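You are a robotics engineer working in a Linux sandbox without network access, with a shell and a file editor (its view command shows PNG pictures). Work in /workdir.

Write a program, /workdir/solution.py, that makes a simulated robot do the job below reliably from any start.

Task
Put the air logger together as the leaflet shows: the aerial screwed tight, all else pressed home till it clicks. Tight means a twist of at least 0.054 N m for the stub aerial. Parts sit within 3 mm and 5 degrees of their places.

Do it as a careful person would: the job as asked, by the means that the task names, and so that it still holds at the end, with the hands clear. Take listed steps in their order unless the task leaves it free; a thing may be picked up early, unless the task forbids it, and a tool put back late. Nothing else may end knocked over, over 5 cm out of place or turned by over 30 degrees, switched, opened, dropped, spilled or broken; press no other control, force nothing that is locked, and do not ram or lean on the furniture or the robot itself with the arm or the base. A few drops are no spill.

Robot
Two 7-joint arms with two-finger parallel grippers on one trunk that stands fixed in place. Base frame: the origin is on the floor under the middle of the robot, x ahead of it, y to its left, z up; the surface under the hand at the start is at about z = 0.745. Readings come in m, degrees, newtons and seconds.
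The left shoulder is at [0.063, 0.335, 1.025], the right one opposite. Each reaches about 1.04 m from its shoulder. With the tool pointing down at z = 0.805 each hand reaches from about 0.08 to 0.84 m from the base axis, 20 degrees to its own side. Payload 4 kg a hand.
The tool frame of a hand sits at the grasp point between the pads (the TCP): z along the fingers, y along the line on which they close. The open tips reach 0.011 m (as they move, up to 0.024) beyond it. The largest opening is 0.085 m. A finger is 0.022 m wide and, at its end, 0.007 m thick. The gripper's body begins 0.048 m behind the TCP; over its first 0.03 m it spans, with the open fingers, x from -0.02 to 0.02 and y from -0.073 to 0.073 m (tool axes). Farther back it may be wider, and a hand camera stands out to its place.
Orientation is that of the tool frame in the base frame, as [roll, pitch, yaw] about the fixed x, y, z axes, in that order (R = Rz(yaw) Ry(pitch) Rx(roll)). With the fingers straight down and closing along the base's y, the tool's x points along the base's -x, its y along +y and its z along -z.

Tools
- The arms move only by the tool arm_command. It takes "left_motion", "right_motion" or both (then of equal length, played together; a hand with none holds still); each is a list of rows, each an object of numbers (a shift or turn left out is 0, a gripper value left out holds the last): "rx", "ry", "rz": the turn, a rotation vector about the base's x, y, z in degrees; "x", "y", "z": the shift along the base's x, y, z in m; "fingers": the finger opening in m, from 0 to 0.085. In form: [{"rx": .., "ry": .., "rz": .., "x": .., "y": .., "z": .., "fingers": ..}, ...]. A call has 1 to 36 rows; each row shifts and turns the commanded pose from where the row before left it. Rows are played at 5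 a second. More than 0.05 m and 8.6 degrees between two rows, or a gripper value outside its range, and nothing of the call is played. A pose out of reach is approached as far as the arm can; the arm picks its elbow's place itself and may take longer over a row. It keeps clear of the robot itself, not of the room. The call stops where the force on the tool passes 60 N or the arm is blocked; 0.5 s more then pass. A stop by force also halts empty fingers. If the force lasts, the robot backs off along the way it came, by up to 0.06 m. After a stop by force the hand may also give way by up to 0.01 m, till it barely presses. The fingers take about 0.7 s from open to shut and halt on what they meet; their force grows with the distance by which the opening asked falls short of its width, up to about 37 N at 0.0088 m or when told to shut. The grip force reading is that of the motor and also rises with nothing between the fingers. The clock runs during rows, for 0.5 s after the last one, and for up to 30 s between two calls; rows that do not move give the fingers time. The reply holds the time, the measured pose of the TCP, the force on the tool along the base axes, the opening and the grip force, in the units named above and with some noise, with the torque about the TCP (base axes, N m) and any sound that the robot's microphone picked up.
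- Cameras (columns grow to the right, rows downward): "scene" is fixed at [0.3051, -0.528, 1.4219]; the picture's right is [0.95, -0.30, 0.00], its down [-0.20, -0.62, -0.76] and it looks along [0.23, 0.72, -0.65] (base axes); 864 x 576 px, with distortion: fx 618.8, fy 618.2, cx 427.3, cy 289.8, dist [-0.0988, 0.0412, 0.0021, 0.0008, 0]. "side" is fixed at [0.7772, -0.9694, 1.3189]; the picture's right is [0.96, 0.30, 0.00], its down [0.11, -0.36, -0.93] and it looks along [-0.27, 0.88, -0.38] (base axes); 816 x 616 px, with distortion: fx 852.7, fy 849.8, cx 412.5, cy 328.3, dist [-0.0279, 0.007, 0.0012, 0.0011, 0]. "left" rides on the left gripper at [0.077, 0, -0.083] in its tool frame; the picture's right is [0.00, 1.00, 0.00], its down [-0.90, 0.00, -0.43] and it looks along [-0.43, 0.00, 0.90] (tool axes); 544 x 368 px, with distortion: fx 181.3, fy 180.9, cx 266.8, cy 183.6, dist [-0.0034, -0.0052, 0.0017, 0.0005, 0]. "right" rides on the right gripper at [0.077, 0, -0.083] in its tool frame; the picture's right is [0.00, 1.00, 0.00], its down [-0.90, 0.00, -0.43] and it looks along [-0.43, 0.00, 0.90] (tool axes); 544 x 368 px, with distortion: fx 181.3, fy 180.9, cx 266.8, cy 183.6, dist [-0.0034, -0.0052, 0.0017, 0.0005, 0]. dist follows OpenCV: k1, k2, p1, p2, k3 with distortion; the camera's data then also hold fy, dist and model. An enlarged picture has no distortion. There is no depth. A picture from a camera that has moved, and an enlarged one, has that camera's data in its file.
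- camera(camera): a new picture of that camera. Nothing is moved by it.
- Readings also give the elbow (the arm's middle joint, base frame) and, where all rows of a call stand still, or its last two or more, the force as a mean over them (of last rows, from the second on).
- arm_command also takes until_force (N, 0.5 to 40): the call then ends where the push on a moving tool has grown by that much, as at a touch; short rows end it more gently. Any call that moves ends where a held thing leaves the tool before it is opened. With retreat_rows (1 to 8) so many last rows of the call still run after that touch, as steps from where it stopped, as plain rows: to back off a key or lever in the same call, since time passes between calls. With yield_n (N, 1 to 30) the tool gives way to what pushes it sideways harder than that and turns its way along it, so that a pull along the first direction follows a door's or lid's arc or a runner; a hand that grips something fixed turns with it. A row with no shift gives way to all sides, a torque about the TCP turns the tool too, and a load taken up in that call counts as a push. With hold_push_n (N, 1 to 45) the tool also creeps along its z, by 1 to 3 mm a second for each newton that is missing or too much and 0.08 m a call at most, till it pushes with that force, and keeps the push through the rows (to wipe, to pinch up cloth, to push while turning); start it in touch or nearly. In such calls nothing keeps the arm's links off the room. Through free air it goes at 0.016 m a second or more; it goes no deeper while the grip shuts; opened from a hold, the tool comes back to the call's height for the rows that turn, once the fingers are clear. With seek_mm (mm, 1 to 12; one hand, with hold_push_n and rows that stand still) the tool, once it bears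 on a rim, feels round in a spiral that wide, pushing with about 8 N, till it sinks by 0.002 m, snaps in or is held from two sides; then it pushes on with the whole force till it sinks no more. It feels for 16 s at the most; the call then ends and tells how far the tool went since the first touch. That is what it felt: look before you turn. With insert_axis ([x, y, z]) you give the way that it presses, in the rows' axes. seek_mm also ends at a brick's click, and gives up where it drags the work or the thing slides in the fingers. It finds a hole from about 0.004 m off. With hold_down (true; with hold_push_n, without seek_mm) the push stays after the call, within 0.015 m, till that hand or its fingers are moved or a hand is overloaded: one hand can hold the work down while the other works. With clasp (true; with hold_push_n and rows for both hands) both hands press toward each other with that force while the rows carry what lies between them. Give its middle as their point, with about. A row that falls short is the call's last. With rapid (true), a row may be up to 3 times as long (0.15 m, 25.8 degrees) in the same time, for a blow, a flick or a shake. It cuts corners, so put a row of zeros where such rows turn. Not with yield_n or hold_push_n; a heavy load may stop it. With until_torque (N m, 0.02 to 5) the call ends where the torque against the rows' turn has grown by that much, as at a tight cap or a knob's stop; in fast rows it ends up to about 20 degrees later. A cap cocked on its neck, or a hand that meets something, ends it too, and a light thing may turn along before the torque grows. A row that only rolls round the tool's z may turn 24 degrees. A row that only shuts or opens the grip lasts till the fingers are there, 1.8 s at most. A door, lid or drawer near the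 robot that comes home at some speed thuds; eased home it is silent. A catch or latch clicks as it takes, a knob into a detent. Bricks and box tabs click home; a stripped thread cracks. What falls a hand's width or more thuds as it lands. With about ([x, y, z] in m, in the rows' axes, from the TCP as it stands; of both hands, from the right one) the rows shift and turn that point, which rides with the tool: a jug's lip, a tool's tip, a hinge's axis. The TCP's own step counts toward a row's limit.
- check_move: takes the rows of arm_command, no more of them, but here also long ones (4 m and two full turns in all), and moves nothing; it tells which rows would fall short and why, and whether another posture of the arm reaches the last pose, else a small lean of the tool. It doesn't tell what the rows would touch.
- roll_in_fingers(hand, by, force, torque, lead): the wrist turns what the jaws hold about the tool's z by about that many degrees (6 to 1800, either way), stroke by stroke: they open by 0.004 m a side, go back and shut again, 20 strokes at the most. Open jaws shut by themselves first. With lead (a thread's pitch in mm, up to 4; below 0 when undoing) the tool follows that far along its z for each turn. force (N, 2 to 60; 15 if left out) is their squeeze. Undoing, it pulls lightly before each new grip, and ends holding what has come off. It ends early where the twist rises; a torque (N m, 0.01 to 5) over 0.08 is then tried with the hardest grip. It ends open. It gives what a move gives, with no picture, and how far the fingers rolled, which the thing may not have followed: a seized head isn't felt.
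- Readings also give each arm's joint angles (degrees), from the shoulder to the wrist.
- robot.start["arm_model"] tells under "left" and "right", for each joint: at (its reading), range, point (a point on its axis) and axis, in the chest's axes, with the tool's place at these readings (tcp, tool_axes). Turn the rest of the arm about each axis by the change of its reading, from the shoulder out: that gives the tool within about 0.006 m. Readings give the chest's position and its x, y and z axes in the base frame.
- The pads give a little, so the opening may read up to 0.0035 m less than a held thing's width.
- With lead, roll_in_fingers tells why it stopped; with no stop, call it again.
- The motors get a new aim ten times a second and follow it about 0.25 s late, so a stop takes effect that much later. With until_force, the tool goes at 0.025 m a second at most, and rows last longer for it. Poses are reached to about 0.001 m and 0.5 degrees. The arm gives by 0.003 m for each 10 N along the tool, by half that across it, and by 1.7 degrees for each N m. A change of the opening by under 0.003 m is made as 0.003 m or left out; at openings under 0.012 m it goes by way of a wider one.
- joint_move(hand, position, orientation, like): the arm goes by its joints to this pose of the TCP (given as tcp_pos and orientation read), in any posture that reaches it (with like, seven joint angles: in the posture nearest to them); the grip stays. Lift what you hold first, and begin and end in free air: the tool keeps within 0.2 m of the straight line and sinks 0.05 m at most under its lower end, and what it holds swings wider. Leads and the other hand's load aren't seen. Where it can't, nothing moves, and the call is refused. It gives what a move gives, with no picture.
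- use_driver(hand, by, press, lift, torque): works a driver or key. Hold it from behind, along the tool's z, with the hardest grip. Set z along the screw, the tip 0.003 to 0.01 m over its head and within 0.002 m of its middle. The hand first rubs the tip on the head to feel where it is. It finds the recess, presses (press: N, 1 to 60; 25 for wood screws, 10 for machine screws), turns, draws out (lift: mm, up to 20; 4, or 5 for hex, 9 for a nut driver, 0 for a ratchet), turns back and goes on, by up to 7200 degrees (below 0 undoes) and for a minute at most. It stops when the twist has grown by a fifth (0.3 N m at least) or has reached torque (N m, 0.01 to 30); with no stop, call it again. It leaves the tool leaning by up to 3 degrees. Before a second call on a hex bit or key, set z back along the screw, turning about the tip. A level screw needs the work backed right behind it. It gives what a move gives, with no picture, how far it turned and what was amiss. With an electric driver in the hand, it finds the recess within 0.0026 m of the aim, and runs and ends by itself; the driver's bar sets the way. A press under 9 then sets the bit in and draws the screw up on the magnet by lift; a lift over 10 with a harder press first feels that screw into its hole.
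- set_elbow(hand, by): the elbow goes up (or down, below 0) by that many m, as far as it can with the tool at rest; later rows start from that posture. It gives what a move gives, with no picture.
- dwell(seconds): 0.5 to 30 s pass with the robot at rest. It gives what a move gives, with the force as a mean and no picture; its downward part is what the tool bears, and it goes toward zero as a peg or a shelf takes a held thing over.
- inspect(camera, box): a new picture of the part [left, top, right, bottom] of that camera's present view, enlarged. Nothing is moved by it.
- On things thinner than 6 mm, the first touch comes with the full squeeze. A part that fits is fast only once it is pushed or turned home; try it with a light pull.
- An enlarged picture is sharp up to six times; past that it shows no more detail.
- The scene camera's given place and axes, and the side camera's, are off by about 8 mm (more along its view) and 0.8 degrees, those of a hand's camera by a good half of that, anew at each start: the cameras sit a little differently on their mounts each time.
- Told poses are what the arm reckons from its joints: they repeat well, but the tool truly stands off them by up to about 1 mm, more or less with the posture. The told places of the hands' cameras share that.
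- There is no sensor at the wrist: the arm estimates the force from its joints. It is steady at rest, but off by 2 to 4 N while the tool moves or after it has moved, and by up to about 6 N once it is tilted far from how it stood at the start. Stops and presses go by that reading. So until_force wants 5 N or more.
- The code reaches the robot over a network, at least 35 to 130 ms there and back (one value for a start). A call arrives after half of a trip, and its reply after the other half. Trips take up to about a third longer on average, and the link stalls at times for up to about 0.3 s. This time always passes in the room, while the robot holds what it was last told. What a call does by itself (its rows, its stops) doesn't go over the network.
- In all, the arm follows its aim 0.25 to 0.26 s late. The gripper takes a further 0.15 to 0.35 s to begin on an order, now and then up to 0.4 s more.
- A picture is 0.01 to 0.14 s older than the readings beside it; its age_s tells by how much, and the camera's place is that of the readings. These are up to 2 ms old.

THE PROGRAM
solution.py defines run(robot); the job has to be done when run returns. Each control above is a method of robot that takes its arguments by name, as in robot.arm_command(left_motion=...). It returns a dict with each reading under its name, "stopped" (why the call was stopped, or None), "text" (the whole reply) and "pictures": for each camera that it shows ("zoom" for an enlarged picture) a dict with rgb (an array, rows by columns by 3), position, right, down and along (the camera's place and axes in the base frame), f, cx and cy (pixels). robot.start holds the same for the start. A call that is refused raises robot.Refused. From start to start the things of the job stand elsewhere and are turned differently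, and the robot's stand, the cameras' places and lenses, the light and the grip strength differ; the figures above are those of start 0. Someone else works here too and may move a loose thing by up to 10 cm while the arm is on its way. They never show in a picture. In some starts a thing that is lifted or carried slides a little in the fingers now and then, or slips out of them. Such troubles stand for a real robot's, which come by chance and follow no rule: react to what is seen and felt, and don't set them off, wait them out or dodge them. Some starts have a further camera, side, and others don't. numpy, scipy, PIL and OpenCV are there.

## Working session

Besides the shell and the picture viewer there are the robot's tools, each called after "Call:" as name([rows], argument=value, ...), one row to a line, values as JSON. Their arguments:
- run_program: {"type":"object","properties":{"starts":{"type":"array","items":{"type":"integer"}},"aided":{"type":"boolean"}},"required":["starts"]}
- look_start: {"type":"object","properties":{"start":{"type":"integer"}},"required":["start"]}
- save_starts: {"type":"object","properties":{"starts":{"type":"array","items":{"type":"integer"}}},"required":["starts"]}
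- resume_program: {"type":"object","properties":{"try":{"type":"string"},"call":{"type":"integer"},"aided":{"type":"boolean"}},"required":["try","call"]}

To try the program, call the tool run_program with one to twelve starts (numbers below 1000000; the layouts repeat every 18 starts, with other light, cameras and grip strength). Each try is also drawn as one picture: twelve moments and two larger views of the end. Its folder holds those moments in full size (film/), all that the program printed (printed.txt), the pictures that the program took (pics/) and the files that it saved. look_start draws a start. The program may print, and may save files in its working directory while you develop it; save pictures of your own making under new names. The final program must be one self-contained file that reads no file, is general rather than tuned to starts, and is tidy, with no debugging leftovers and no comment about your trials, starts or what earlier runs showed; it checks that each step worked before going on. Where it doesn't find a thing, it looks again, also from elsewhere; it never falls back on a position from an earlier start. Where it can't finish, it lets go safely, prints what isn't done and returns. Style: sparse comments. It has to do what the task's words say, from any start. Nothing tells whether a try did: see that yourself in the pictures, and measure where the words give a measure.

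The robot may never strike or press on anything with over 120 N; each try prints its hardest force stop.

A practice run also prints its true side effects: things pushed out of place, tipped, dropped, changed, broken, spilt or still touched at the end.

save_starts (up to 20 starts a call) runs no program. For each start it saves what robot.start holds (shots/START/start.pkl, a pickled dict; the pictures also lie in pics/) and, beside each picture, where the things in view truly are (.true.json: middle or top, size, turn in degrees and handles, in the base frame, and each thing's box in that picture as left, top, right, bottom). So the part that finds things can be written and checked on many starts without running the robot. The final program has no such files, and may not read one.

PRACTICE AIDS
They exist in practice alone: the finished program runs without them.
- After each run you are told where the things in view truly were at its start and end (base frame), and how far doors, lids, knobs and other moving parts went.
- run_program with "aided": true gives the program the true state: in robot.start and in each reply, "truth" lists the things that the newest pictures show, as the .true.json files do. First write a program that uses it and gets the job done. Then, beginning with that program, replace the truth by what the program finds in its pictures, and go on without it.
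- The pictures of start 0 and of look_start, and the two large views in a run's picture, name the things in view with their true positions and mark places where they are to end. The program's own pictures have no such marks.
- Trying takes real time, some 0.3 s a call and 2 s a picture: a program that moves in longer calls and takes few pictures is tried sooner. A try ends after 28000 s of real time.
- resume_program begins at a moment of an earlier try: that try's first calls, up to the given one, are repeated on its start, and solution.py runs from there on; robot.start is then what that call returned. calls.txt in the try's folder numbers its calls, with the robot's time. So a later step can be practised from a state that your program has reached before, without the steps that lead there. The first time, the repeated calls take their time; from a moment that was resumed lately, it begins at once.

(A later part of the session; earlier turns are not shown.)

```bash
cd /workdir; grep -E '^(DROPPED|fallen|examine|shift|put_down|PRINT|DONE|plan|wiggled|touch)' runs/020_start1/trace.txt | cut -c1-210 | head -120; grep -E '^(DROPPED|fallen|examine|wiggled|touch)' runs/020_start0/trace.txt | cut -c1-200
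```

```text
PRINT 3958 base
plan left -17.825531605304132 180
PRINT battery: the battery is not where it was
plan left -15.780001592202094 0
DROPPED battery base [0.397, 0.073, 0.761] tilt 161 tool [411.81  12.07]
PRINT battery: test drop
fallen (0.25, 103) (0.25, 101) (0.25, 77) (0.24, 30) (0.24, 30) (0.23, 30) (0.23, 31) (0.23, 150)
examine battery [411.81  12.07] 0.24 [414.87  56.43 781.68  -4.46 -30.82 -52.61] tilt 30 true-est [-14.42  14.14 -27.98] tilt 161
fallen (0.9, 162) (0.9, 162) (0.9, 162) (0.9, 162) (0.9, 162) (0.9, 162) (0.89, 18) (0.89, 18)
examine battery [398.  74.] 0.89 [399.63  73.17 753.04   9.75 -16.28 -57.94] tilt 18 true-est [-0.01 -0.09 -0.04] tilt 161
shift left 0 0 22.37623187557847
put_down 0.0 [340. 200. 745.   0.   0.   0.]
plan left -19.200502014513823 0
touch [-0.15 -0.36 -0.31]  
DONE battery [] 1.0 height [-0.03 -0.3   0.44] seat err [0.  0.  0.4] tilt 180
plan left -19.24829964823009 0
DROPPED dust sensor base [0.43, 0.058, 0.763] tilt 5 tool [424.13  52.71]
PRINT dust sensor: test drop
fallen (0.72, 5) (0.72, 5) (0.72, 5) (0.72, 5) (0.72, 5) (0.72, 5) (0.72, 5) (0.72, 5)
examine dust sensor [424.13  52.71] 0.72 [430.05  57.49 754.94  -5.09   0.76  -1.82] tilt 5 true-est [-0.17 -0.2   0.04] tilt 5
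shift left 0 270 10.333643963998112
put_down 0.0 [340. 200. 745.   0.   0.  90.]
plan left -19.200502014513823 270
touch [-0.02 -0.1   1.22]  
DONE dust sensor ['snap'] 0.96 height [-0.01 -0.27  0.01] seat err [ 0.   -0.31  0.4 ] tilt 0
plan left -17.67875177141379 0
DROPPED display base [0.515, 0.094, 0.757] tilt 180 tool [452.59 100.5 ]
PRINT display: test drop
fallen (0.39, 175) (0.38, 175) (0.35, 153) (0.35, 152) (0.34, 152) (0.33, 153) (0.33, 97) (0.33, 2)
examine display [452.59 100.5 ] 0.39 [428.6   98.97 767.34 125.09 122.75   2.88] tilt 175 true-est [85.46 -4.55  1.21] tilt 180
fallen (1.0, 180) (1.0, 180) (1.0, 180) (1.0, 180) (1.0, 180) (1.0, 180) (1.0, 180) (1.0, 180)
examine display [516.  94.] 1.0 [ 515.12   94.11  768.41 -126.64  127.81   -0.15] tilt 180 true-est [-0.14 -0.1   0.19] tilt 180
shift left 140 180 2.1198928086457216
put_down 3.0 [520.    60.   761.    23.51 -87.75  23.51]
PRINT display: no posture reaches there
PRINT display: no posture reaches there
PRINT display: no posture reaches there
PRINT FAILED display
plan left -19.840093770093784 0
DROPPED gas sensor base [0.389, 0.141, 0.753] tilt 91 tool [434.98 121.1 ]
PRINT gas sensor: test drop
fallen (0.35, 152) (0.34, 149) (0.32, 151) (0.31, 104) (0.3, 52) (0.3, 87) (0.3, 87) (0.29, 104)
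examine gas sensor [434.98 121.1 ] 0.35 [ 434.04  128.76  765.95    3.13 -151.82   -6.37] tilt 152 true-est [-38.78  12.62  -4.99] tilt 91
fallen (0.79, 91) (0.79, 91) (0.78, 91) (0.77, 91) (0.76, 91) (0.75, 91) (0.75, 90) (0.75, 92)
examine gas sensor [388. 148.] 0.79 [387.33 150.28 753.86  63.83  66.81 -28.1 ] tilt 91 true-est [-0.61 -0.3  -0.68] tilt 91
PRINT gas sensor: no hand can get at it
fallen (0.8, 91) (0.8, 92) (0.79, 91) (0.79, 91) (0.78, 92) (0.78, 91) (0.77, 91) (0.77, 91)
examine gas sensor [390. 148.] 0.8 [387.44 150.44 753.64  46.1   83.9  -51.54] tilt 91 true-est [-0.66 -0.43 -0.42] tilt 91
PRINT gas sensor: no hand can get at it
fallen (0.78, 92) (0.77, 92) (0.77, 91) (0.77, 92) (0.77, 92) (0.75, 92) (0.75, 92) (0.75, 93)
examine gas sensor [388. 148.] 0.78 [387.67 150.37 753.75  55.65  76.36 -41.49] tilt 92 true-est [-0.78 -0.31 -0.48] tilt 91
PRINT gas sensor: no hand can get at it
PRINT FAILED gas sensor
plan left 169.0818506487463 0
DROPPED cover base [0.346, 0.145, 0.766] tilt 165 tool [415.09  96.05]
PRINT cover: test drop
fallen (0.26, 7) (0.25, 2) (0.24, 8) (0.22, 5) (0.22, 6) (0.21, 6) (0.16, 8) (0.16, 4)
examine cover [415.09  96.05] 0.26 [ 394.15  120.91  762.01    4.42   -6.89 -117.71] tilt 7 true-est [-46.66  23.36  -9.91] tilt 165
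fallen (0.61, 14) (0.61, 14) (0.59, 14) (0.59, 14) (0.59, 14) (0.59, 14) (0.53, 2) (0.53, 2)
examine cover [344. 154.] 0.61 [349.43 143.45 752.2  -12.91  -7.9   61.85] tilt 14 true-est [-0.34 -0.05  0.24] tilt 165
shift right 0 0 0.10394263721010949
put_down 0.0 [300. 100. 745.   0.   0. 120.]
plan right 1.9529738467707414 0
touch [-0.15 -0.68 37.91]  
wiggled [-0.2  -0.02 18.62]    
touch [ 0.26  0.14 18.62]  
wiggled [-0.54  0.13 18.43]    
touch [ 1.27 -0.8  18.52]  
wiggled [ 1.36 -0.3  18.52]    
touch [-1.39  0.82 25.82]  
wiggled [-0.85  0.48 18.11]    
touch [-0.35 -1.02 38.81]  
wiggled [ 0.3  -0.7  27.42]    
put_down 0.0 [300. 100. 745.   0.   0. 120.]
PRINT cover: it has to be taken afresh
plan right 1.9529738467707414 0
touch [ 0.2  -0.01 18.68]  
wiggled [-0.05  0.29 18.68]    
touch [ 0.26 -0.13 18.28]  
wiggled [-0.2  -0.29 18.19]    
touch [ 0.62  0.02 17.99]  
wiggled [ 0.86 -0.09 18.38]    
touch [-0.86 -0.32 18.09]  
wiggled [-0.97 -0.13 18.28]    
put_down 0.0 [300. 120. 745.   0.   0.  60.]
PRINT cover: it has to be taken afresh
plan right 0.08267858052763491 0
touch [ 1.02  0.41 39.21]  
wiggled [ 0.81  0.7  39.31]    
touch [ 0.34 -0.18 39.02]  
wiggled [ 0.41 -0.73 38.62]    
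touch [ 1.41 -0.38 38.32]  
wiggled [ 1.16 -0.78 38.11]    
touch [-0.4   0.74 18.72]  
wiggled [-1.09  0.52 18.53]    
touch [ 0.53 -0.61 16.92]  
wiggled [-0.05 -1.23 16.92]    
touch [ 1.38  0.55 39.52]  
wiggled [-0.11  0.21 38.42]    
touch [ 2.21 -0.33 39.32]  
wiggled [ 2.76 -0.41 39.02]    
touch [-1.87  0.08 18.53]  
wiggled [-1.72  0.09 18.33]    
put_down 0.0 [300. 120. 745.   0.   0.  60.]
PRINT cover: it has to be taken afresh
PRINT FAILED cover
plan right -19.6009850440663 60
DROPPED inlet cap base [0.3, -0.07, 0.753] tilt 0 tool [433.48  88.28]
PRINT inlet cap: test drop
fallen (0.66, 165) (0.66, 166) (0.65, 166) (0.52, 166) (0.52, 2) (0.52, 168) (0.51, 164) (0.51, 165)
examine inlet cap [433.48  88.28] 0.66 [ 473.6   117.39  763.36   -3.4  -165.45    0.28] tilt 165 true-est [-171.59 -187.4    -2.57] tilt 0
shift right 140 225 51.85118870782656
PRINT inlet cap: the grip missed
fallen (0.55, 173) (0.55, 172) (0.55, 172) (0.55, 172) (0.55, 172) (0.54, 172) (0.54, 172) (0.54, 175)
examine inlet cap [474. 114.] 0.55 [ 473.29  112.25  761.39   -3.27 -178.31  -10.61] tilt 173 true-est [-173.12 -183.21   -0.4 ] tilt 0
fallen (0.28, 84) (0.2, 30) (0.16, 39) (0.15, 37) (0.14, 13) (0.1, 4)
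examine inlet cap [670. -44.] 0.28 [670.67 -44.44 760.8    3.73  83.64  -2.96] tilt 84 true-est [-378.64  -24.95   -8.69] tilt 0
fallen (0.55, 172) (0.55, 172) (0.54, 172) (0.54, 172) (0.48, 166) (0.47, 174) (0.28, 93) (0.27, 84)
examine inlet cap [474. 114.] 0.55 [ 473.45  112.01  761.4   -24.22 -174.67  -10.89] tilt 172 true-est [-173.12 -183.05   -0.42] tilt 0
fallen (0.29, 91) (0.25, 90) (0.24, 90) (0.21, 87) (0.21, 92) (0.15, 53) (0.11, 35) (0.11, 21)
touch [-0.33  0.07  0.78]  
touch [ 0.18 -0.48  0.75]  
touch [-0.62  0.22  0.85]  
touch [-0.5   0.52  0.87]  
DROPPED cover move [0.49, -0.044, 0.759] tilt 0 tool [508.52  39.26]
fallen
examine cover [508.52  39.26] 0.0 [0. 0. 0. 0. 0. 0.] tilt 0 true-est [490. -44. 745.] tilt 0
fallen (0.99, 0) (0.99, 0) (0.99, 0) (0.99, 0) (0.99, 0) (0.99, 0) (0.99, 0) (0.99, 0)
examine cover [486. -50.] 0.99 [489.74 -43.39 744.95   0.33   0.14   5.91] tilt 0 true-est [ 0.23 -0.53  0.05] tilt 0
touch [-0.14  0.81  1.31]  
touch [-0.07  0.48  0.91]  
touch [-0.22  0.3   8.01]  
wiggled [-0.29  0.58  0.41]    
touch [-0.31  0.18  4.13]  
```

View /workdir/runs/020_start1/film.png

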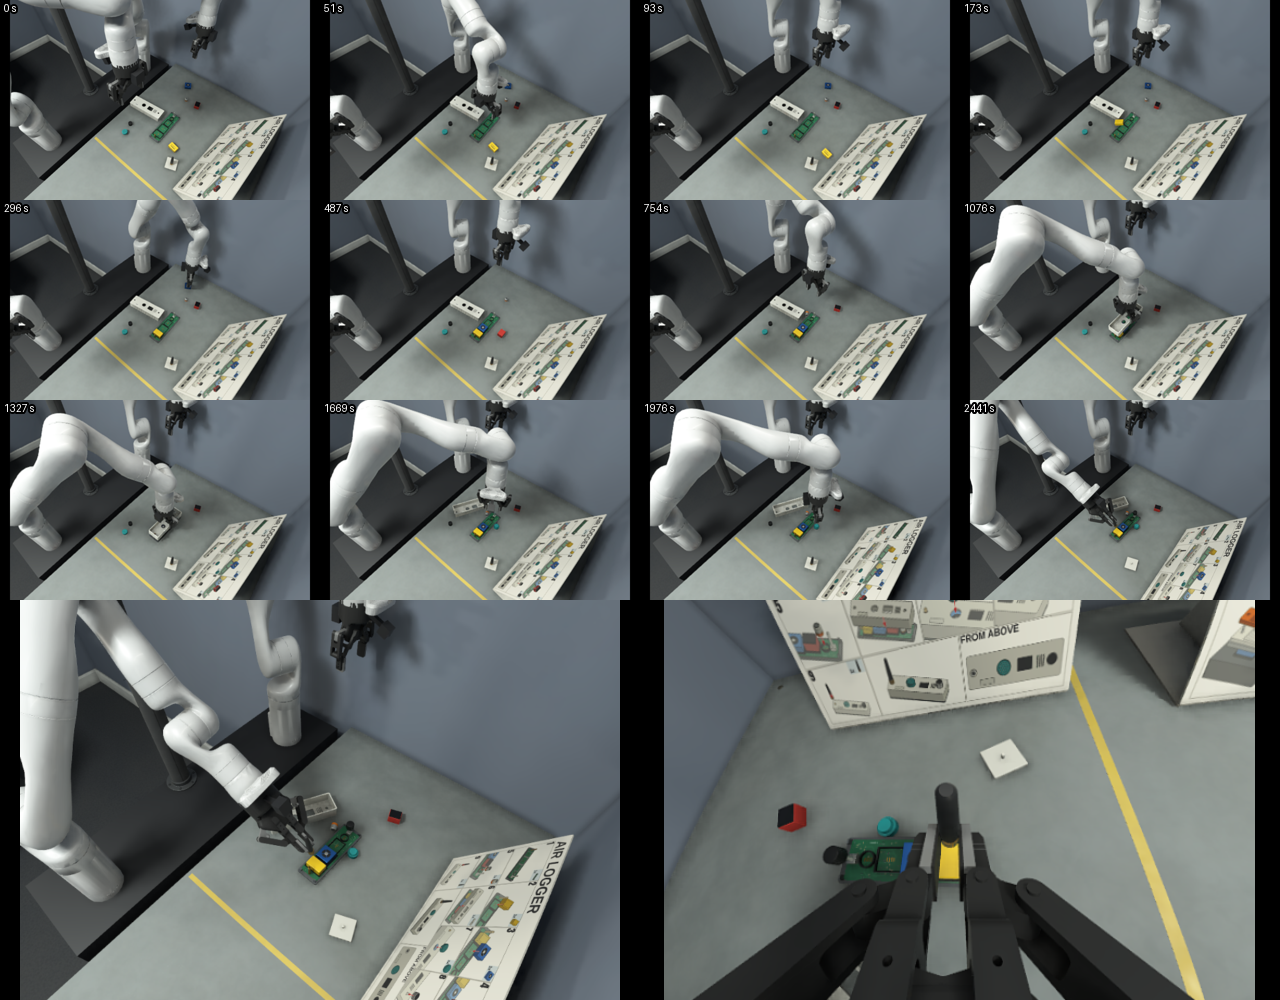

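```bash
cd /workdir && ls && wc -l src/*.py && cat build.py && cat src/h_job.py
```

```text
build.py
dev.py
dv.py
exp
layouts.txt
pics
runs
shots
solution.py
src
start0
tools.py
  229 src/a_shapes.py
  118 src/b_models.py
  176 src/c_fit.py
  250 src/d_arm.py
  119 src/e_find.py
  215 src/f_bench.py
  168 src/g_hands.py
  283 src/h_job.py
 1558 total
import sys,glob
parts=sorted(glob.glob('/workdir/src/[a-z]_*.py'))
src=''.join(open(p).read().rstrip('\n')+'\n\n\n' for p in parts).rstrip('\n')+'\n'
for a in sys.argv[1:]:
    if a.endswith('.py'): src+='\n'+open(a).read()
if 'final' not in sys.argv: src+=open('/workdir/dev.py').read()
open('/workdir/solution.py','w').write(src); compile(src,'solution.py','exec'); print(len(src.splitlines()),'lines')
# ---------------------------------------------------------------- the job

NUDGES = [(0, 0), (0, 0), (0.8, 0), (-0.8, 0), (0, 0.8), (0, -0.8), (1.4, 0), (-1.4, 0)]
STROKE = 144
THREAD_TURNS, PITCH = 4, 1.0
TWIST = 0.07
ATTEMPTS = 7
PUSH = 28
HOME = 1.5
SEATED = (0.03, 0.5, 3.0, 0.005, 0.005, 0.3)


class Job(Hands):
    def assemble(self):
        """Returns the parts that could not be fitted."""
        for step, part in enumerate(STEPS):
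            if not self.install(part):
                return STEPS[step:]
        return []

    def install(self, part):
        for attempt in range(ATTEMPTS):
            try:
                if attempt:
                    self.back_off()
                self.use(self.arm or self.arms[0])
                self.survey()
                if self.lies_in_place(part):
                    self.forget(part)
                    self.fitted += (part,)
                if part not in self.fitted:
                    self.fetch(part)
                    self.fit(part)
                self.fasten(part)
                return True
            except Trouble as trouble:
                print(f"{part.name}: {trouble}")
                if isinstance(trouble, Slipped):
                    self.fallen[part] = self.arm.tool[:2, 3]
        return False

    def back_off(self):
        arm = self.arm or self.arms[0]
        if not arm.held:
            arm.fingers(arm.opening + 8)
        self.rise(arm)

    def withdraw(self):
        """Leaves the hand empty and clear of everything."""
        try:
            if self.arm.held:
                self.put_down()
            self.rise(self.arm, HOVER + 70)
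        except Trouble as trouble:
            print(f"while withdrawing: {trouble}")

    def seat(self, part):
        return self.spots[BASE] @ pose(*part.seat)

    def seatings(self, arm, part, yaws=(0, 180)):
        """Costs and turns of the tool on the base for fitting a part; best with the base in view."""
        sweep = (0, STROKE / 2, STROKE) if part is AERIAL else (0,)
        for yaw in range(0, 360, 20) if part is AERIAL else yaws:
            costs = [self.awkwardness(arm, self.seat(part) @ grip_on(part, yaw - turned),
                                      part.width + GAP, BASE) for turned in sweep]
            if part is AERIAL and None not in costs:
                joints = next(arm.postures(self.seat(part) @ grip_on(part, yaw - STROKE), arm.joints, 12))
                costs.append(None if joints[6] - STROKE < arm.range[6, 0] else 0)
            if None not in costs:
                yield max(costs) + 20 * np.sign(part.seat[0]) * math.cos(math.radians(yaw)), yaw

    def fetch(self, part):
        for _ in range(5):
            if self.arm.held is part:
                return
            T = self.spots[part]
            ready = tilt(T) < 1 and (T[2, 3] < TABLE + 1 or part is AERIAL)
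            for arm in sorted(self.arms, key=lambda arm: arm is not self.arm) if ready else []:
                plans = []
                for cost, yaw, grip in self.grasps(arm, part):
                    if part is COVER or not plans:
                        later = min(self.seatings(arm, part, [yaw] if part is COVER else (0, 180)), default=None)
                    if later:
                        plans.append((cost + later[0], yaw, grip))
                if plans:
                    cost, yaw, grip = min(plans, key=lambda plan: plan[0])
                    trace("plan", arm.hand, cost, yaw)
                    return self.pick(arm, part, grip, part.width)
            self.shift(part)
        raise Trouble("no arm reaches both it and its place")

    def lies_in_place(self, part):
        if part not in self.spots:
            return False
        T = inverse(self.seat(part)) @ self.spots[part]
        askew = abs(wrap(heading(T[:, 0]) * 360 / part.period)) * part.period / 360 if part.period else 0
        return norm(T[:2, 3]) < 1.6 and T[2, 3] < part.inside + 0.5 and max(tilt(T), askew) < 5

    def over_seat(self, part, yaw, height):
        """The tool's pose that holds the part this high over its seat."""
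        grip = inverse(self.arm.hold)
        spin = wrap(yaw - heading(grip[:, 0]))
        if part.period:
            spin = part.period * round(spin / part.period)
        return self.seat(part) @ pose(z=height, rz=spin) @ grip

    def offset(self, part):
        """Where the held part is, seen from its seat."""
        return (inverse(self.seat(part)) @ self.arm.tool @ self.arm.hold)[:3, 3]

    def fit(self, part):
        """Carries the held part to its seat and leaves it there."""
        arm = self.arm
        yaws = [180 * round(heading(inverse(arm.hold)[:, 0]) / 180)] if part is COVER else (0, 180)
        _, yaw = min(self.seatings(arm, part, yaws), default=(None, None))
        if yaw is None:
            self.put_down()
            raise Trouble("its place is out of this hand's reach")
        above = self.over_seat(part, yaw, max(self.room.top + 15 - TABLE - part.seat[2], 70))
        if part is COVER:
            above = min((above @ pose(y=side) for side in (-85, 85)),
                        key=lambda T: arm.short_by(T) + self.room.overstep(arm.bulk(T)))
        if part is AERIAL:
            arm.travel(above @ pose(rz=STROKE * 0.6), self.room)
            self.roll(-STROKE * 0.6)
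        else:
            arm.travel(above, self.room)
        self.recheck(BASE, 15)
        if not self.land(part, yaw):
            self.put_down()
            raise Trouble("it has to be taken afresh")
        self.fitted += (part,)
        if part is AERIAL:
            self.stroke(STROKE)
        else:
            self.let_go(8)

    def land(self, part, yaw):
        """Lowers the part till it bears and pushes it in; again, a little aside, if it meets a rim."""
        arm = self.arm
        for attempt, nudge in enumerate(NUDGES):
            if not self.held_straight():
                break
            arm.go(self.over_seat(part, yaw, part.entry + (25 if part is COVER else 7)))
            if part is not COVER:
                self.recheck(BASE, 5)
            if not self.held_straight():
                break
            arm.settle(self.over_seat(part, yaw, part.entry + 2) @ pose(*nudge))
            trace("before", self.offset(part))
            arm.heard = ""
            arm.lower(part.entry + 12, 7)
            trace("touch", self.offset(part), arm.heard)
            limit = part.inside + (0.08 if part is AERIAL else 0.25) * attempt
            if self.offset(part)[2] > limit and not self.clicked():
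                self.wiggle()
                arm.lower(part.entry + 6, 5)
                trace("wiggled", self.offset(part), arm.heard)
            if self.offset(part)[2] < limit or self.clicked():
                if part is AERIAL:
                    return True
                arm.lower(24, PUSH, step=2)
                trace("pushed", self.offset(part), arm.heard)
                if self.clicked():
                    return True
                if self.held_straight(3) and self.offset(part)[2] < min(part.inside - 0.5, 2.5):
                    return True
            arm.go(pose(z=part.entry + 5 - self.offset(part)[2]) @ arm.tool, step=8)
        return False

    def held_straight(self, within=12):
        return self.regauge() and tilt(self.arm.hold) > 180 - within

    def wiggle(self):
        """Rubs the part round a small circle, so that it can drop off a rim into its place."""
        path = np.vstack([[0, 0], circle(1.0, count=8), circle(1.5, count=8), [0, 0]])
        self.arm.play([{"x": x, "y": y} for x, y in (np.diff(path, axis=0) / 1000).tolist()])

    def clicked(self):
        heard = self.arm.heard
        return max(heard.rfind("snap"), heard.rfind("click")) > heard.rfind("pop")

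    def fasten(self, part):
        """Sees that a part on its seat is home, and works on it till it is."""
        if part is AERIAL:
            self.screw()
        for _ in range(3):
            height = self.standing_height(part)
            if part is AERIAL or self.clicked():
                if height is None or height < HOME:
                    return
                if part is AERIAL:
                    raise Trouble("it is tight but not down")
            elif height is None:
                self.fitted = self.fitted[:-1]
                raise Slipped("it is not on its seat")
            if self.press(part) and height < HOME:
                return
        raise Trouble("it does not go home")

    def standing_height(self, part):
        """How far over its seat a part is seen to stand; None if it is not made out."""
        T = self.recheck(BASE, 8) @ pose(*part.seat)
        rest = logger(self.fitted[:-1]), self.spots[BASE]
        rims = [] if part.rim is None else [(Shape(Solid(prism(part.rim, BOARD, RIM))), rest[1])]
        view = self.arm.look(around(part.shape, T, 8), rims + [rest] * (part is not COVER))
        frame = pose(*T[:3, 3], rz=heading(self.arm.tool[:, 0]))
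        fit = max((refine(part.shape, [view], T @ pose(z=height), SEATED, frame)
                   for height in (0, 3)), key=lambda fit: fit.score)
        trace("DONE", part.name, self.arm.heard.split(), round(fit.score, 2), "height", (inverse(T) @ fit.T)[:3, 3], dev_seat(part))
        return (inverse(T) @ fit.T)[2, 3] if fit.score > LIKELY else None

    def press(self, part):
        """Presses on top of a part with the shut fingers; True if the full force was reached."""
        arm = self.arm
        _, yaw = min(self.seatings(arm, part), default=(0, 0))
        top = self.seat(part) @ pose(z=part.shape.high[2] + fingertip(0))
        if not arm.at(top @ pointing((0, 0, 20), yaw)):
            self.rise(arm)
            arm.travel(top @ pointing((0, 0, 90), yaw), self.room)
        arm.fingers(0)
        arm.go(top @ pointing((0, 0, 14), yaw))
        pressed = arm.lower(45, PUSH + 8, step=2)
        arm.go(top @ pointing((0, 0, 20), yaw))
        arm.fingers(part.width + GAP)
        return pressed

    def roll(self, angle):
        """Turns the tool quickly about its own axis."""
        arm, count = self.arm, math.ceil(abs(angle) / 24)
        row = dict(zip(("rx", "ry", "rz"), (arm.aim[:3, 2] * angle / count).tolist()))
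        arm.aim = arm.aim @ pose(rz=angle)
        if arm.play([row] * count + [{}]):
            raise Trouble("the hand met something")

    def stroke(self, angle):
        """Turns the aerial, pressing so that the logger stays put; when tight, the pads slip."""
        arm = self.arm
        arm.fingers(AERIAL.width - 4.4)
        if arm.opening < AERIAL.width - 3:
            raise Trouble("the fingers closed on nothing")
        arm.go(pose(z=-6) @ arm.aim, rest=0)
        arm.go(arm.aim @ pose(rz=angle), rest=0)
        arm.go(pose(z=6) @ arm.aim)
        arm.held = None
        arm.fingers(AERIAL.width + 9)

    def screw(self):
        """Turns the aerial down its thread till the twist is felt to be high enough."""
        arm = self.arm
        yaw = heading((inverse(self.seat(AERIAL)) @ arm.tool)[:, 0]) + STROKE
        if arm.tool[2, 3] > HOVER - 30:
            _, yaw = min(self.seatings(arm, AERIAL), default=(0, yaw))
            arm.fingers(AERIAL.width + GAP)
            arm.travel(self.seat(AERIAL) @ pose(z=85) @ grip_on(AERIAL, yaw - STROKE), self.room)
            self.recheck(BASE, 15)
            if self.standing_height(AERIAL) is None:
                self.fitted = self.fitted[:-1]
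                raise Slipped("it is not on its post")
            arm.go(self.seat(AERIAL) @ pose(z=2) @ grip_on(AERIAL, yaw - STROKE), step=8)
        for turned in range(STROKE, 360 * (THREAD_TURNS + 3), STROKE):
            self.roll(-STROKE)
            height = max(0.0, PITCH * (THREAD_TURNS - turned / 360))
            arm.go(self.seat(AERIAL) @ pose(z=height) @ grip_on(AERIAL, yaw))
            trace("stroke", turned, arm.joints, dev_seat(AERIAL))
            if turned > 360 * THREAD_TURNS:
                stopped = arm.call("roll_in_fingers", hand=arm.hand, by=12, force=30, torque=TWIST, lead=PITCH)
                trace("roll", stopped)
                if stopped and "twist" in stopped:
                    arm.go(self.seat(AERIAL) @ grip_on(AERIAL, yaw - 30))
                    self.stroke(24)
                    arm.go(pose(z=75) @ arm.aim)
                    return
                arm.go(self.seat(AERIAL) @ grip_on(AERIAL, yaw))
            self.stroke(STROKE)
        raise Trouble("it does not come tight")


def run(robot):
    job = Job(robot)
    left = job.assemble()
    job.withdraw()
    print("Not fitted: " + ", ".join(part.name for part in left) if left else "The logger is assembled.")
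```

```bash
cd /workdir && cat src/g_hands.py && cat src/d_arm.py
```

```text
# ---------------------------------------------------------------- picking up and putting down

GAP = 14.0
STILL = (0.02, 0.3, 0.02, 0.02, 0.02, 0.1)
SUNK = (0.02, 0.3, 5.0, 0.02, 0.02, 0.1)
SWUNG = (3.0, 0.3, 5.0, 0.02, 8.0, 0.1)


LEANS = (0, 20, -20, 35, 50, -40, 90, -90, 140, -130, 180)


def span(part, yaw):
    """The part's width between fingers that are turned by this angle."""
    return 2 * part.shape.high[0] if part.period == 180 and yaw % 180 else part.width


def grip_on(part, yaw, lean=0.0):
    """The tool's pose in the part's frame."""
    tips = max(part.tips, 2 + 11 * math.sin(math.radians(abs(lean))))
    if abs(lean) > 60 and part is not AERIAL:
        return pointing((0, 0, 9), yaw, lean) @ pose(z=5 - fingertip(span(part, yaw)))
    return pointing((0, 0, tips), yaw, lean) @ pose(z=-fingertip(span(part, yaw)))


def stance_after(part, yaw, lean):
    """How a grip can set the part down, with the hand leaning no more than the bench allows."""
    pitch = 90 * math.ceil((lean - 50) / 90) if lean != -40 else 0
    return grounded(part.shape, pose(ry=-90 if lean == -130 else pitch) @ pose(rz=-yaw))


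class Hands(Bench):
    def awkwardness(self, arm, T, opening, but, play=12):
        """How badly the hand fits in at a pose; None if the arm can't take it."""
        hand, cost = hand_shape(round(opening)), 0.0
        points = apply(T, hand.points)
        if points[:, 2].min() < TABLE + 0.5 or arm.short_by(T) > -6 \
                or next(arm.postures(T, arm.joints, play), None) is None:
            return None
        for shape, place in self.things(but):
            if norm((place - T)[:2, 3]) < 220 + shape.radius:
                clearance = hand.distance(apply(inverse(T) @ place, shape.skin)).min()
                cost += max(0.0, 12 - clearance) ** 2
        return cost + max(0.0, self.room.overstep(points))

    def grasps(self, arm, part, lean=0, step=None):
        """Costs, turns and poses of the tool on a part for picking it up."""
        T = self.spots[part]
        outward = heading(T[:3, 3] - arm.shoulder)
        for yaw in range(0, 360, step or min(part.period, 180) or 15):
            grip, width = grip_on(part, yaw, lean), span(part, yaw)
            tool, pads = T @ grip, np.vstack([pad.points for pad in hand_shape(round(width)).solids[:2]])
            if tool[2, 2] > -0.55 or abs(tool[2, 1]) > 0.55:
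                continue
            lowest = min(apply(place @ grip, pads)[:, 2].min() for place in (T, stance_after(part, yaw, lean)))
            grip = grip @ pose(z=min(0.0, lowest - TABLE - 1.8) / 0.64)
            cost = self.awkwardness(arm, T @ grip, width + GAP, part)
            if cost is not None:
                cost += abs(wrap(heading(tool[:, 0]) - outward)) / 30 + 100 * abs(tool[2, 1]) * (not part.period)
                yield cost, yaw, grip

    def aloft(self, T):
        """The pose raised till the hand and its load are over all things."""
        return pose(z=max(0.0, self.room.top + 15 - self.arm.bulk(T)[:, 2].min())) @ T

    def pick(self, arm, part, grip, width):
        self.use(arm)
        self.calibrate()
        self.rise(arm)
        nearest = apply(inverse(grip), part.shape.points)[:, 2].min()
        standoff = fingertip(width) - nearest + 12
        arm.travel(self.aloft(self.spots[part] @ grip @ pose(z=-standoff - 40)), self.room)
        arm.go(self.recheck(part, 15) @ grip @ pose(z=-standoff), opening=width + GAP)
        T = self.recheck(part, 6)
        if arm.move(T @ grip, step=5, until_force=12):
            self.forget(*set(self.spots) - {HOLDER, BASE})
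            raise Trouble("the fingers met something")
        arm.heard = ""
        arm.fingers(0)
        if abs(arm.opening - width) > 2.5:
            arm.fingers(width + GAP)
            self.forget(part)
            raise Trouble("the grip missed")
        view = self.look(part, T, 6)
        local = inverse(arm.tool) @ T
        centred = arm.tool @ pose(y=-apply(local, part.shape.middle)[1]) @ local
        fit = refine(part.shape, [view], centred)
        arm.held, arm.hold = part, inverse(arm.tool) @ (fit.T if fit.score > FAINT else centred)
        trace("grip", round(fit.score, 2), twist(grip @ arm.hold), dev_true(part, fit.T))
        del self.spots[part]
        arm.go(pose(z=20) @ arm.aim, step=8, rest=0)
        arm.go(arm.drawn_in(self.aloft(arm.aim)), step=35, rest=0)

    def regauge(self):
        """Measures how the part now sits in the fingers; False if it is not made out."""
        arm, shape = self.arm, self.arm.held.shape
        view = arm.look(around(shape, arm.tool @ arm.hold, 12))
        pads = pose(z=fingertip(round(arm.opening)) - 5)
        frame, hold = arm.tool @ pads, inverse(pads) @ arm.hold
        fits = [(refine(shape, [view], frame @ hold, sigma, frame), bonus)
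                for sigma, bonus in ((STILL, 0.28), (SUNK, 0.18), (SWUNG, 0.0))]
        if max(fit.score for fit, _ in fits) < 0.65:
            fits += [(refine(shape, [view], frame @ pose(z=sunk, ry=swung) @ hold, SWUNG, frame), -0.04)
                     for sunk in (0, 4, 8) for swung in (-20, -10, 0, 10, 20)]
        fit = max(fits, key=lambda pair: pair[0].score + pair[1])[0]
        trace("regauge", *[(round(f.score, 2), twist(inverse(frame) @ f.T @ inverse(hold))[[0, 1, 2, 4]].round(2).tolist()) for f in [f for f, _ in fits[:3]] + [fit]], dev_true(arm.held, fit.T))
        if fit.score > FAINT:
            arm.hold = inverse(arm.tool) @ fit.T
        return fit.score > FAINT

    def free_spots(self, part):
        """Clear places among the things, where both arms reach; the best first."""
        hull = ConvexHull(self.ground)
        spots = GRID[::10, ::10, :2].reshape(-1, 2)
        spots = spots[(spots @ hull.equations[:, :2].T + hull.equations[:, 2]).max(axis=1) < 0]
        points = level(spots, TABLE + 3)
        clear = np.min([shape.distance(apply(inverse(T), points)) for shape, T in self.things()], axis=0)
        reach = np.max([np.linalg.norm(spots - arm.shoulder[:2], axis=1) for arm in self.arms], axis=0)
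        cost = np.maximum(part.shape.radius + 55 - clear, 0) + np.maximum(reach - 600, 0)
        return spots[np.argsort(cost + reach / 50)]

    def put_down(self, stance=pose(z=TABLE), later=None):
        """Sets the held part on a clear spot of the bench, with room for a later grip."""
        arm, part, options = self.arm, self.arm.held, []
        for rank, xy in enumerate(self.free_spots(part)[:18:2]):
            for yaw in range(0, 360, 30):
                T = pose(*xy, rz=yaw) @ stance
                costs = [self.awkwardness(arm, T @ grip, arm.opening + GAP, None)
                         for grip in (inverse(arm.hold), later) if grip is not None]
                if None not in costs:
                    skin = apply(T, part.shape.skin)
                    clear = min(shape.distance(apply(inverse(place), skin)).min()
                                for shape, place in self.things())
                    options.append((sum(costs) + rank + max(0.0, 30 - clear) ** 2, T))
        if not options:
            raise Trouble("no clear spot to put it down")
        cost, T = min(options, key=lambda option: option[0])
        trace("put_down", cost, twist(T))
        arm.go(arm.drawn_in(self.aloft(arm.aim)), step=35, rest=0)
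        arm.travel(self.aloft(T @ inverse(arm.hold)), self.room)
        self.regauge()
        arm.go(pose(z=12) @ T @ inverse(arm.hold))
        arm.lower(26, 5, step=2)
        arm.go(pose(z=0.3) @ arm.tool)
        self.let_go()
        self.note(part, T)

    def let_go(self, gap=GAP):
        arm = self.arm
        nearest = apply(arm.hold, arm.held.shape.points)[:, 2].min()
        arm.held = None
        arm.fingers(arm.opening + gap)
        arm.go(arm.aim @ pose(z=min(-40, nearest - 35)), step=15)

    def shift(self, part):
        """Moves a part to where both arms reach it, and turns it toward upright on the way."""
        for limit in (60, 120):
            for lean in LEANS:
                for arm in sorted(self.arms, key=lambda arm: arm is not self.arm):
                    grasps = self.grasps(arm, part, lean, 90 if part.period == 180 else None)
                    cost, yaw, grip = min(grasps, key=lambda grasp: grasp[0], default=(limit, 0, None))
                    if cost < limit:
                        trace("shift", arm.hand, lean, yaw, cost)
                        self.pick(arm, part, grip, span(part, yaw))
                        righting = {90: 50, 140: 50, -90: -40, -130: -40, 180: 140}.get(lean)
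                        later = righting and grip_on(part, yaw, righting) @ pose(z=-7)
                        return self.put_down(stance_after(part, yaw, lean), later)
        self.forget(part)
        raise Trouble("no hand can get at it")
# ---------------------------------------------------------------- one arm

class Trouble(Exception):
    """A step went wrong and may be tried again."""


class Slipped(Trouble):
    pass


def camera_pose(picture):
    axes = np.array([picture["right"], picture["down"], picture["along"]]).T
    return placed(picture["position"], Rotation.from_matrix(axes))


class Arm:
    LINK_RADIUS = 50.0
    LEAST_BEND = 25.0
    SWINGS = (20, 35, 5, 50, -10, 65)

    def __init__(self, robot, hand):
        self.robot, self.hand, self.side = robot, hand, 1 if hand == "left" else -1
        start, model = robot.start, robot.start["arm_model"][hand]
        chest = placed(start["chest position"], Rotation.from_matrix(np.array(start["chest axes"]).T))
        self.zero, self.range = np.array(model["at"]), np.array(model["range"])
        self.points = apply(chest, 1000 * np.array(model["point"]))
        self.axes = np.array(model["axis"]) @ chest[:3, :3].T
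        self.home = chest @ placed(model["tcp"], Rotation.from_matrix(np.array(model["tool_axes"]).T))
        self.shoulder, self.wrist = self.points[1], apply(inverse(self.home), self.points[5])
        self.stretch = norm(self.chain([0, 0, 0, self.LEAST_BEND, 0, 0, 0])[1][5] - self.shoulder)
        self.read(start)
        self.aim = self.tool
        self.lens = start["pictures"][hand]
        self.mount = inverse(self.tool) @ camera_pose(self.lens)
        self.correction, self.calibrated = np.eye(4), False
        self.held, self.hold, self.heard = None, None, ""

    def read(self, reply):
        angles = Rotation.from_euler("xyz", reply[self.hand + "_orientation"], degrees=True)
        self.tool = placed(reply[self.hand + "_tcp_pos"], angles)
        self.joints = np.array(reply[self.hand + "_joint angles"])
        self.opening = 1000 * reply[self.hand + "_opening"]

    def call(self, control, **arguments):
        """Returns why the call stopped early, if it did."""
        try:
            reply = getattr(self.robot, control)(**arguments)
        except self.robot.Refused as refusal:
            raise Trouble(f"the robot refused a move ({refusal})") from None
        self.read(reply)
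        self.heard += " " + str(reply.get("heard") or "")
        if reply["stopped"]:
            self.aim = self.tool
            if "left the tool" in reply["stopped"]:
                self.held = None
                raise Slipped("it slipped out of the fingers")
        return reply["stopped"]

    def play(self, rows, **options):
        for first in range(0, len(rows), 36):
            stopped = self.call("arm_command", **{self.hand + "_motion": rows[first:first + 36]},
                                **options)
            if stopped:
                return stopped
        return None

    def move(self, goal, step=25.0, opening=None, rest=1, **options):
        """Goes straight to a pose; returns why it stopped early, if it did."""
        shift = goal[:3, 3] - self.aim[:3, 3]
        spin = twist(goal @ inverse(self.aim))[3:]
        count = max(1, math.ceil(norm(shift) / step), math.ceil(norm(spin) / 7))
        row = dict(zip(("x", "y", "z", "rx", "ry", "rz"), (np.r_[shift / 1000, spin] / count).tolist()))
        if opening is not None:
            row["fingers"] = min(opening, 85) / 1000
        start, self.aim = self.aim, goal
        stopped = self.play([row] * count + [{}] * rest, **options)
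        if stopped and "row's line" in stopped:
            along = shift / norm(shift)
            self.aim = pose(*along * (along @ (self.tool - start)[:3, 3])) @ start
        return stopped

    def go(self, goal, **options):
        if self.move(goal, **options):
            raise Trouble("the hand met something")

    def fingers(self, opening):
        self.play([{"fingers": min(opening, 85) / 1000}])

    def settle(self, goal):
        """Goes to a pose and trims away what the joints leave of the sideways error."""
        self.go(goal, step=12)
        for _ in range(3):
            error = (goal - self.tool)[:2, 3]
            if norm(error) < 0.35:
                break
            self.go(pose(*0.8 * np.clip(error, -1, 1)) @ self.aim)

    def lower(self, depth, force, step=3.0):
        """Goes straight down; True if the push grew by that force on the way."""
        return bool(self.move(pose(z=-depth) @ self.aim, step, until_force=force))

    def burden(self):
        return [(self.held.shape, self.tool @ self.hold)] if self.held else []

    def at(self, T):
        return norm(twist(inverse(self.tool) @ self.drawn_in(T))) < 5

    # ---- postures

    def chain(self, joints):
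        """The tool's pose and each joint's point and axis."""
        T, points, axes = np.eye(4), [], []
        for point, axis, angle in zip(self.points, self.axes, np.asarray(joints) - self.zero):
            points.append(apply(T, point))
            axes.append(T[:3, :3] @ axis)
            link = pose(0, 0, 0, *axis * angle)
            link[:3, 3] = point - link[:3, :3] @ point
            T = T @ link
        return T @ self.home, np.array(points), np.array(axes)

    def solve(self, goal, swing):
        """Joint angles for a pose, with the elbow swung out of its upright plane."""
        outward = heading(apply(goal, self.wrist) - self.shoulder)
        joints = np.array([-outward, 35, swing, 90, 0, 55, wrap(outward - heading(goal[:, 0]))])
        for _ in range(40):
            T, points, axes = self.chain(joints)
            error = np.r_[goal[:3, 3] - T[:3, 3], 5 * twist(goal @ inverse(T))[3:]]
            if norm(error) < 0.2:
                return wrap(joints)
            slopes = np.c_[np.radians(np.cross(axes, T[:3, 3] - points)), 5 * axes].T
            slopes[:, 2] = 0
            step = np.linalg.solve(slopes.T @ slopes + 0.01 * np.eye(7), slopes.T @ error)
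            joints = joints + step * min(1.0, 15 / abs(step).max())
        return None

    def postures(self, goal, now, play):
        """Postures for a pose that keep the shoulder's winding and leave the joints some play."""
        for swing in self.SWINGS:
            joints = self.solve(goal, self.side * swing)
            if joints is None:
                continue
            mirrored = wrap(joints * [1, -1, 1, 1, 1, 1, 1] + [180, 0, 180, 0, 0, 0, 0])
            for option in (joints, mirrored):
                spare = np.minimum(option - self.range[:, 0], self.range[:, 1] - option)
                change = option - now
                if spare[:6].min() > 6 and spare[6] > play and abs(change[0] + change[2]) < 150 \
                        and max(abs(change[0]), abs(change[2])) < 150:
                    yield option

    def short_by(self, T):
        return norm(apply(T, self.wrist) - self.shoulder) - self.stretch

    def drawn_in(self, T):
        """The nearest pose at that height that is in reach."""
        outward = np.r_[T[:2, 3] - self.shoulder[:2], 0]
        while self.short_by(T) > 0:
            T = pose(*-3 * outward / norm(outward)) @ T
        return T

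    def bulk(self, T):
        """Corner points of the hand and its load."""
        points = hand_shape(round(self.opening)).points
        if self.held:
            points = np.vstack([points, apply(self.hold, self.held.shape.points)])
        return apply(T, points)

    def overstep(self, start, end, room):
        """How far a move by joints leaves the free room."""
        worst, lowest = [], []
        for share in np.linspace(0, 1, 15):
            T, points, _ = self.chain(start + share * (end - start))
            links = abs(points[2:, 1]).max() + self.LINK_RADIUS - room.side
            worst.append(max(room.overstep(self.bulk(T)), links, 0.0))
            lowest.append(self.bulk(T)[:, 2].min())
        sinks = min(room.top, lowest[0], lowest[-1]) - min(lowest)
        return max(max(worst) - worst[0], worst[-1], sinks)

    def travel(self, goal, room, play=12):
        """Goes by joints, by way of the room's middle if the direct way swings too wide."""
        if self.at(goal):
            return
        goal, routes = self.drawn_in(goal), []
        leaving, arriving = (self.drawn_in(room.inward(T)) for T in (self.tool, goal))
        for stops in ([goal], [leaving, goal], [arriving, goal], [leaving, arriving, goal]):
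            legs, now = [], self.joints
            for T in stops:
                best = None
                for joints in self.postures(T, now, play if T is goal else 3):
                    over = self.overstep(now, joints, room)
                    if best is None or over < best[0] - 2:
                        best = over, T, joints
                    if over < 1:
                        break
                if best is None:
                    break
                legs.append(best)
                now = best[2]
            else:
                routes.append((max(leg[0] for leg in legs) + 2 * len(legs), legs))
                if routes[-1][0] < 1 + 2 * len(legs):
                    break
        if not routes:
            raise Trouble("no posture reaches there")
        for _, T, joints in min(routes, key=lambda route: route[0])[1]:
            angles = Rotation.from_matrix(T[:3, :3]).as_euler("xyz", degrees=True)
            if self.call("joint_move", hand=self.hand, position=(T[:3, 3] / 1000).tolist(),
                         orientation=angles.tolist(), like=joints.tolist()):
                raise Trouble("the arm met something")
            self.aim = T

    # ---- the hand's camera

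    def look(self, points=None, others=()):
        """An enlarged picture that holds these points, or the whole view."""
        height, width = self.lens["rgb"].shape[:2]
        size = np.array([width, height])
        middle, share = size / 2, 1.0
        if points is not None:
            local = apply(inverse(self.tool @ self.mount @ self.correction), points)
            pixels = local[:, :2] / np.maximum(local[:, 2:], 10) * self.lens["f"]
            pixels = np.clip(pixels + [self.lens["cx"], self.lens["cy"]], 0, size)
            middle = (pixels.min(axis=0) + pixels.max(axis=0)) / 2
            share = np.clip((np.ptp(pixels, axis=0) / size).max(), 1 / 5.9, 1.0)
        half = size * share / 2
        middle = np.clip(middle, half, size - half)
        box = np.r_[middle - half, middle + half].round().astype(int).tolist()
        picture = self.robot.inspect(camera=self.hand, box=box)["pictures"]["zoom"]
        self.tool = camera_pose(picture) @ inverse(self.mount)
        hand = hand_shape(round(self.opening), palm=False), self.tool
        return View(picture, camera_pose(picture) @ self.correction, [hand, *others])


@dataclass
class Room:
    """The space that is taken to be free: over the things, and little farther out than they are."""
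    side: float = 465.0
    far: float = 560.0
    top: float = TABLE + 95

    def overstep(self, points):
        ahead = points[:, 0] - 0.6 * (points[:, 2] - TABLE)
        return max(abs(points[:, 1]).max() - self.side, ahead.max() - self.far)

    def inward(self, T):
        x, y, z = T[:3, 3]
        limit = self.side - 150
        return pose(min(x, self.far - 40) - x, np.clip(y, -limit, limit) - y,
                    max(z, TABLE + 190) - z) @ T
```

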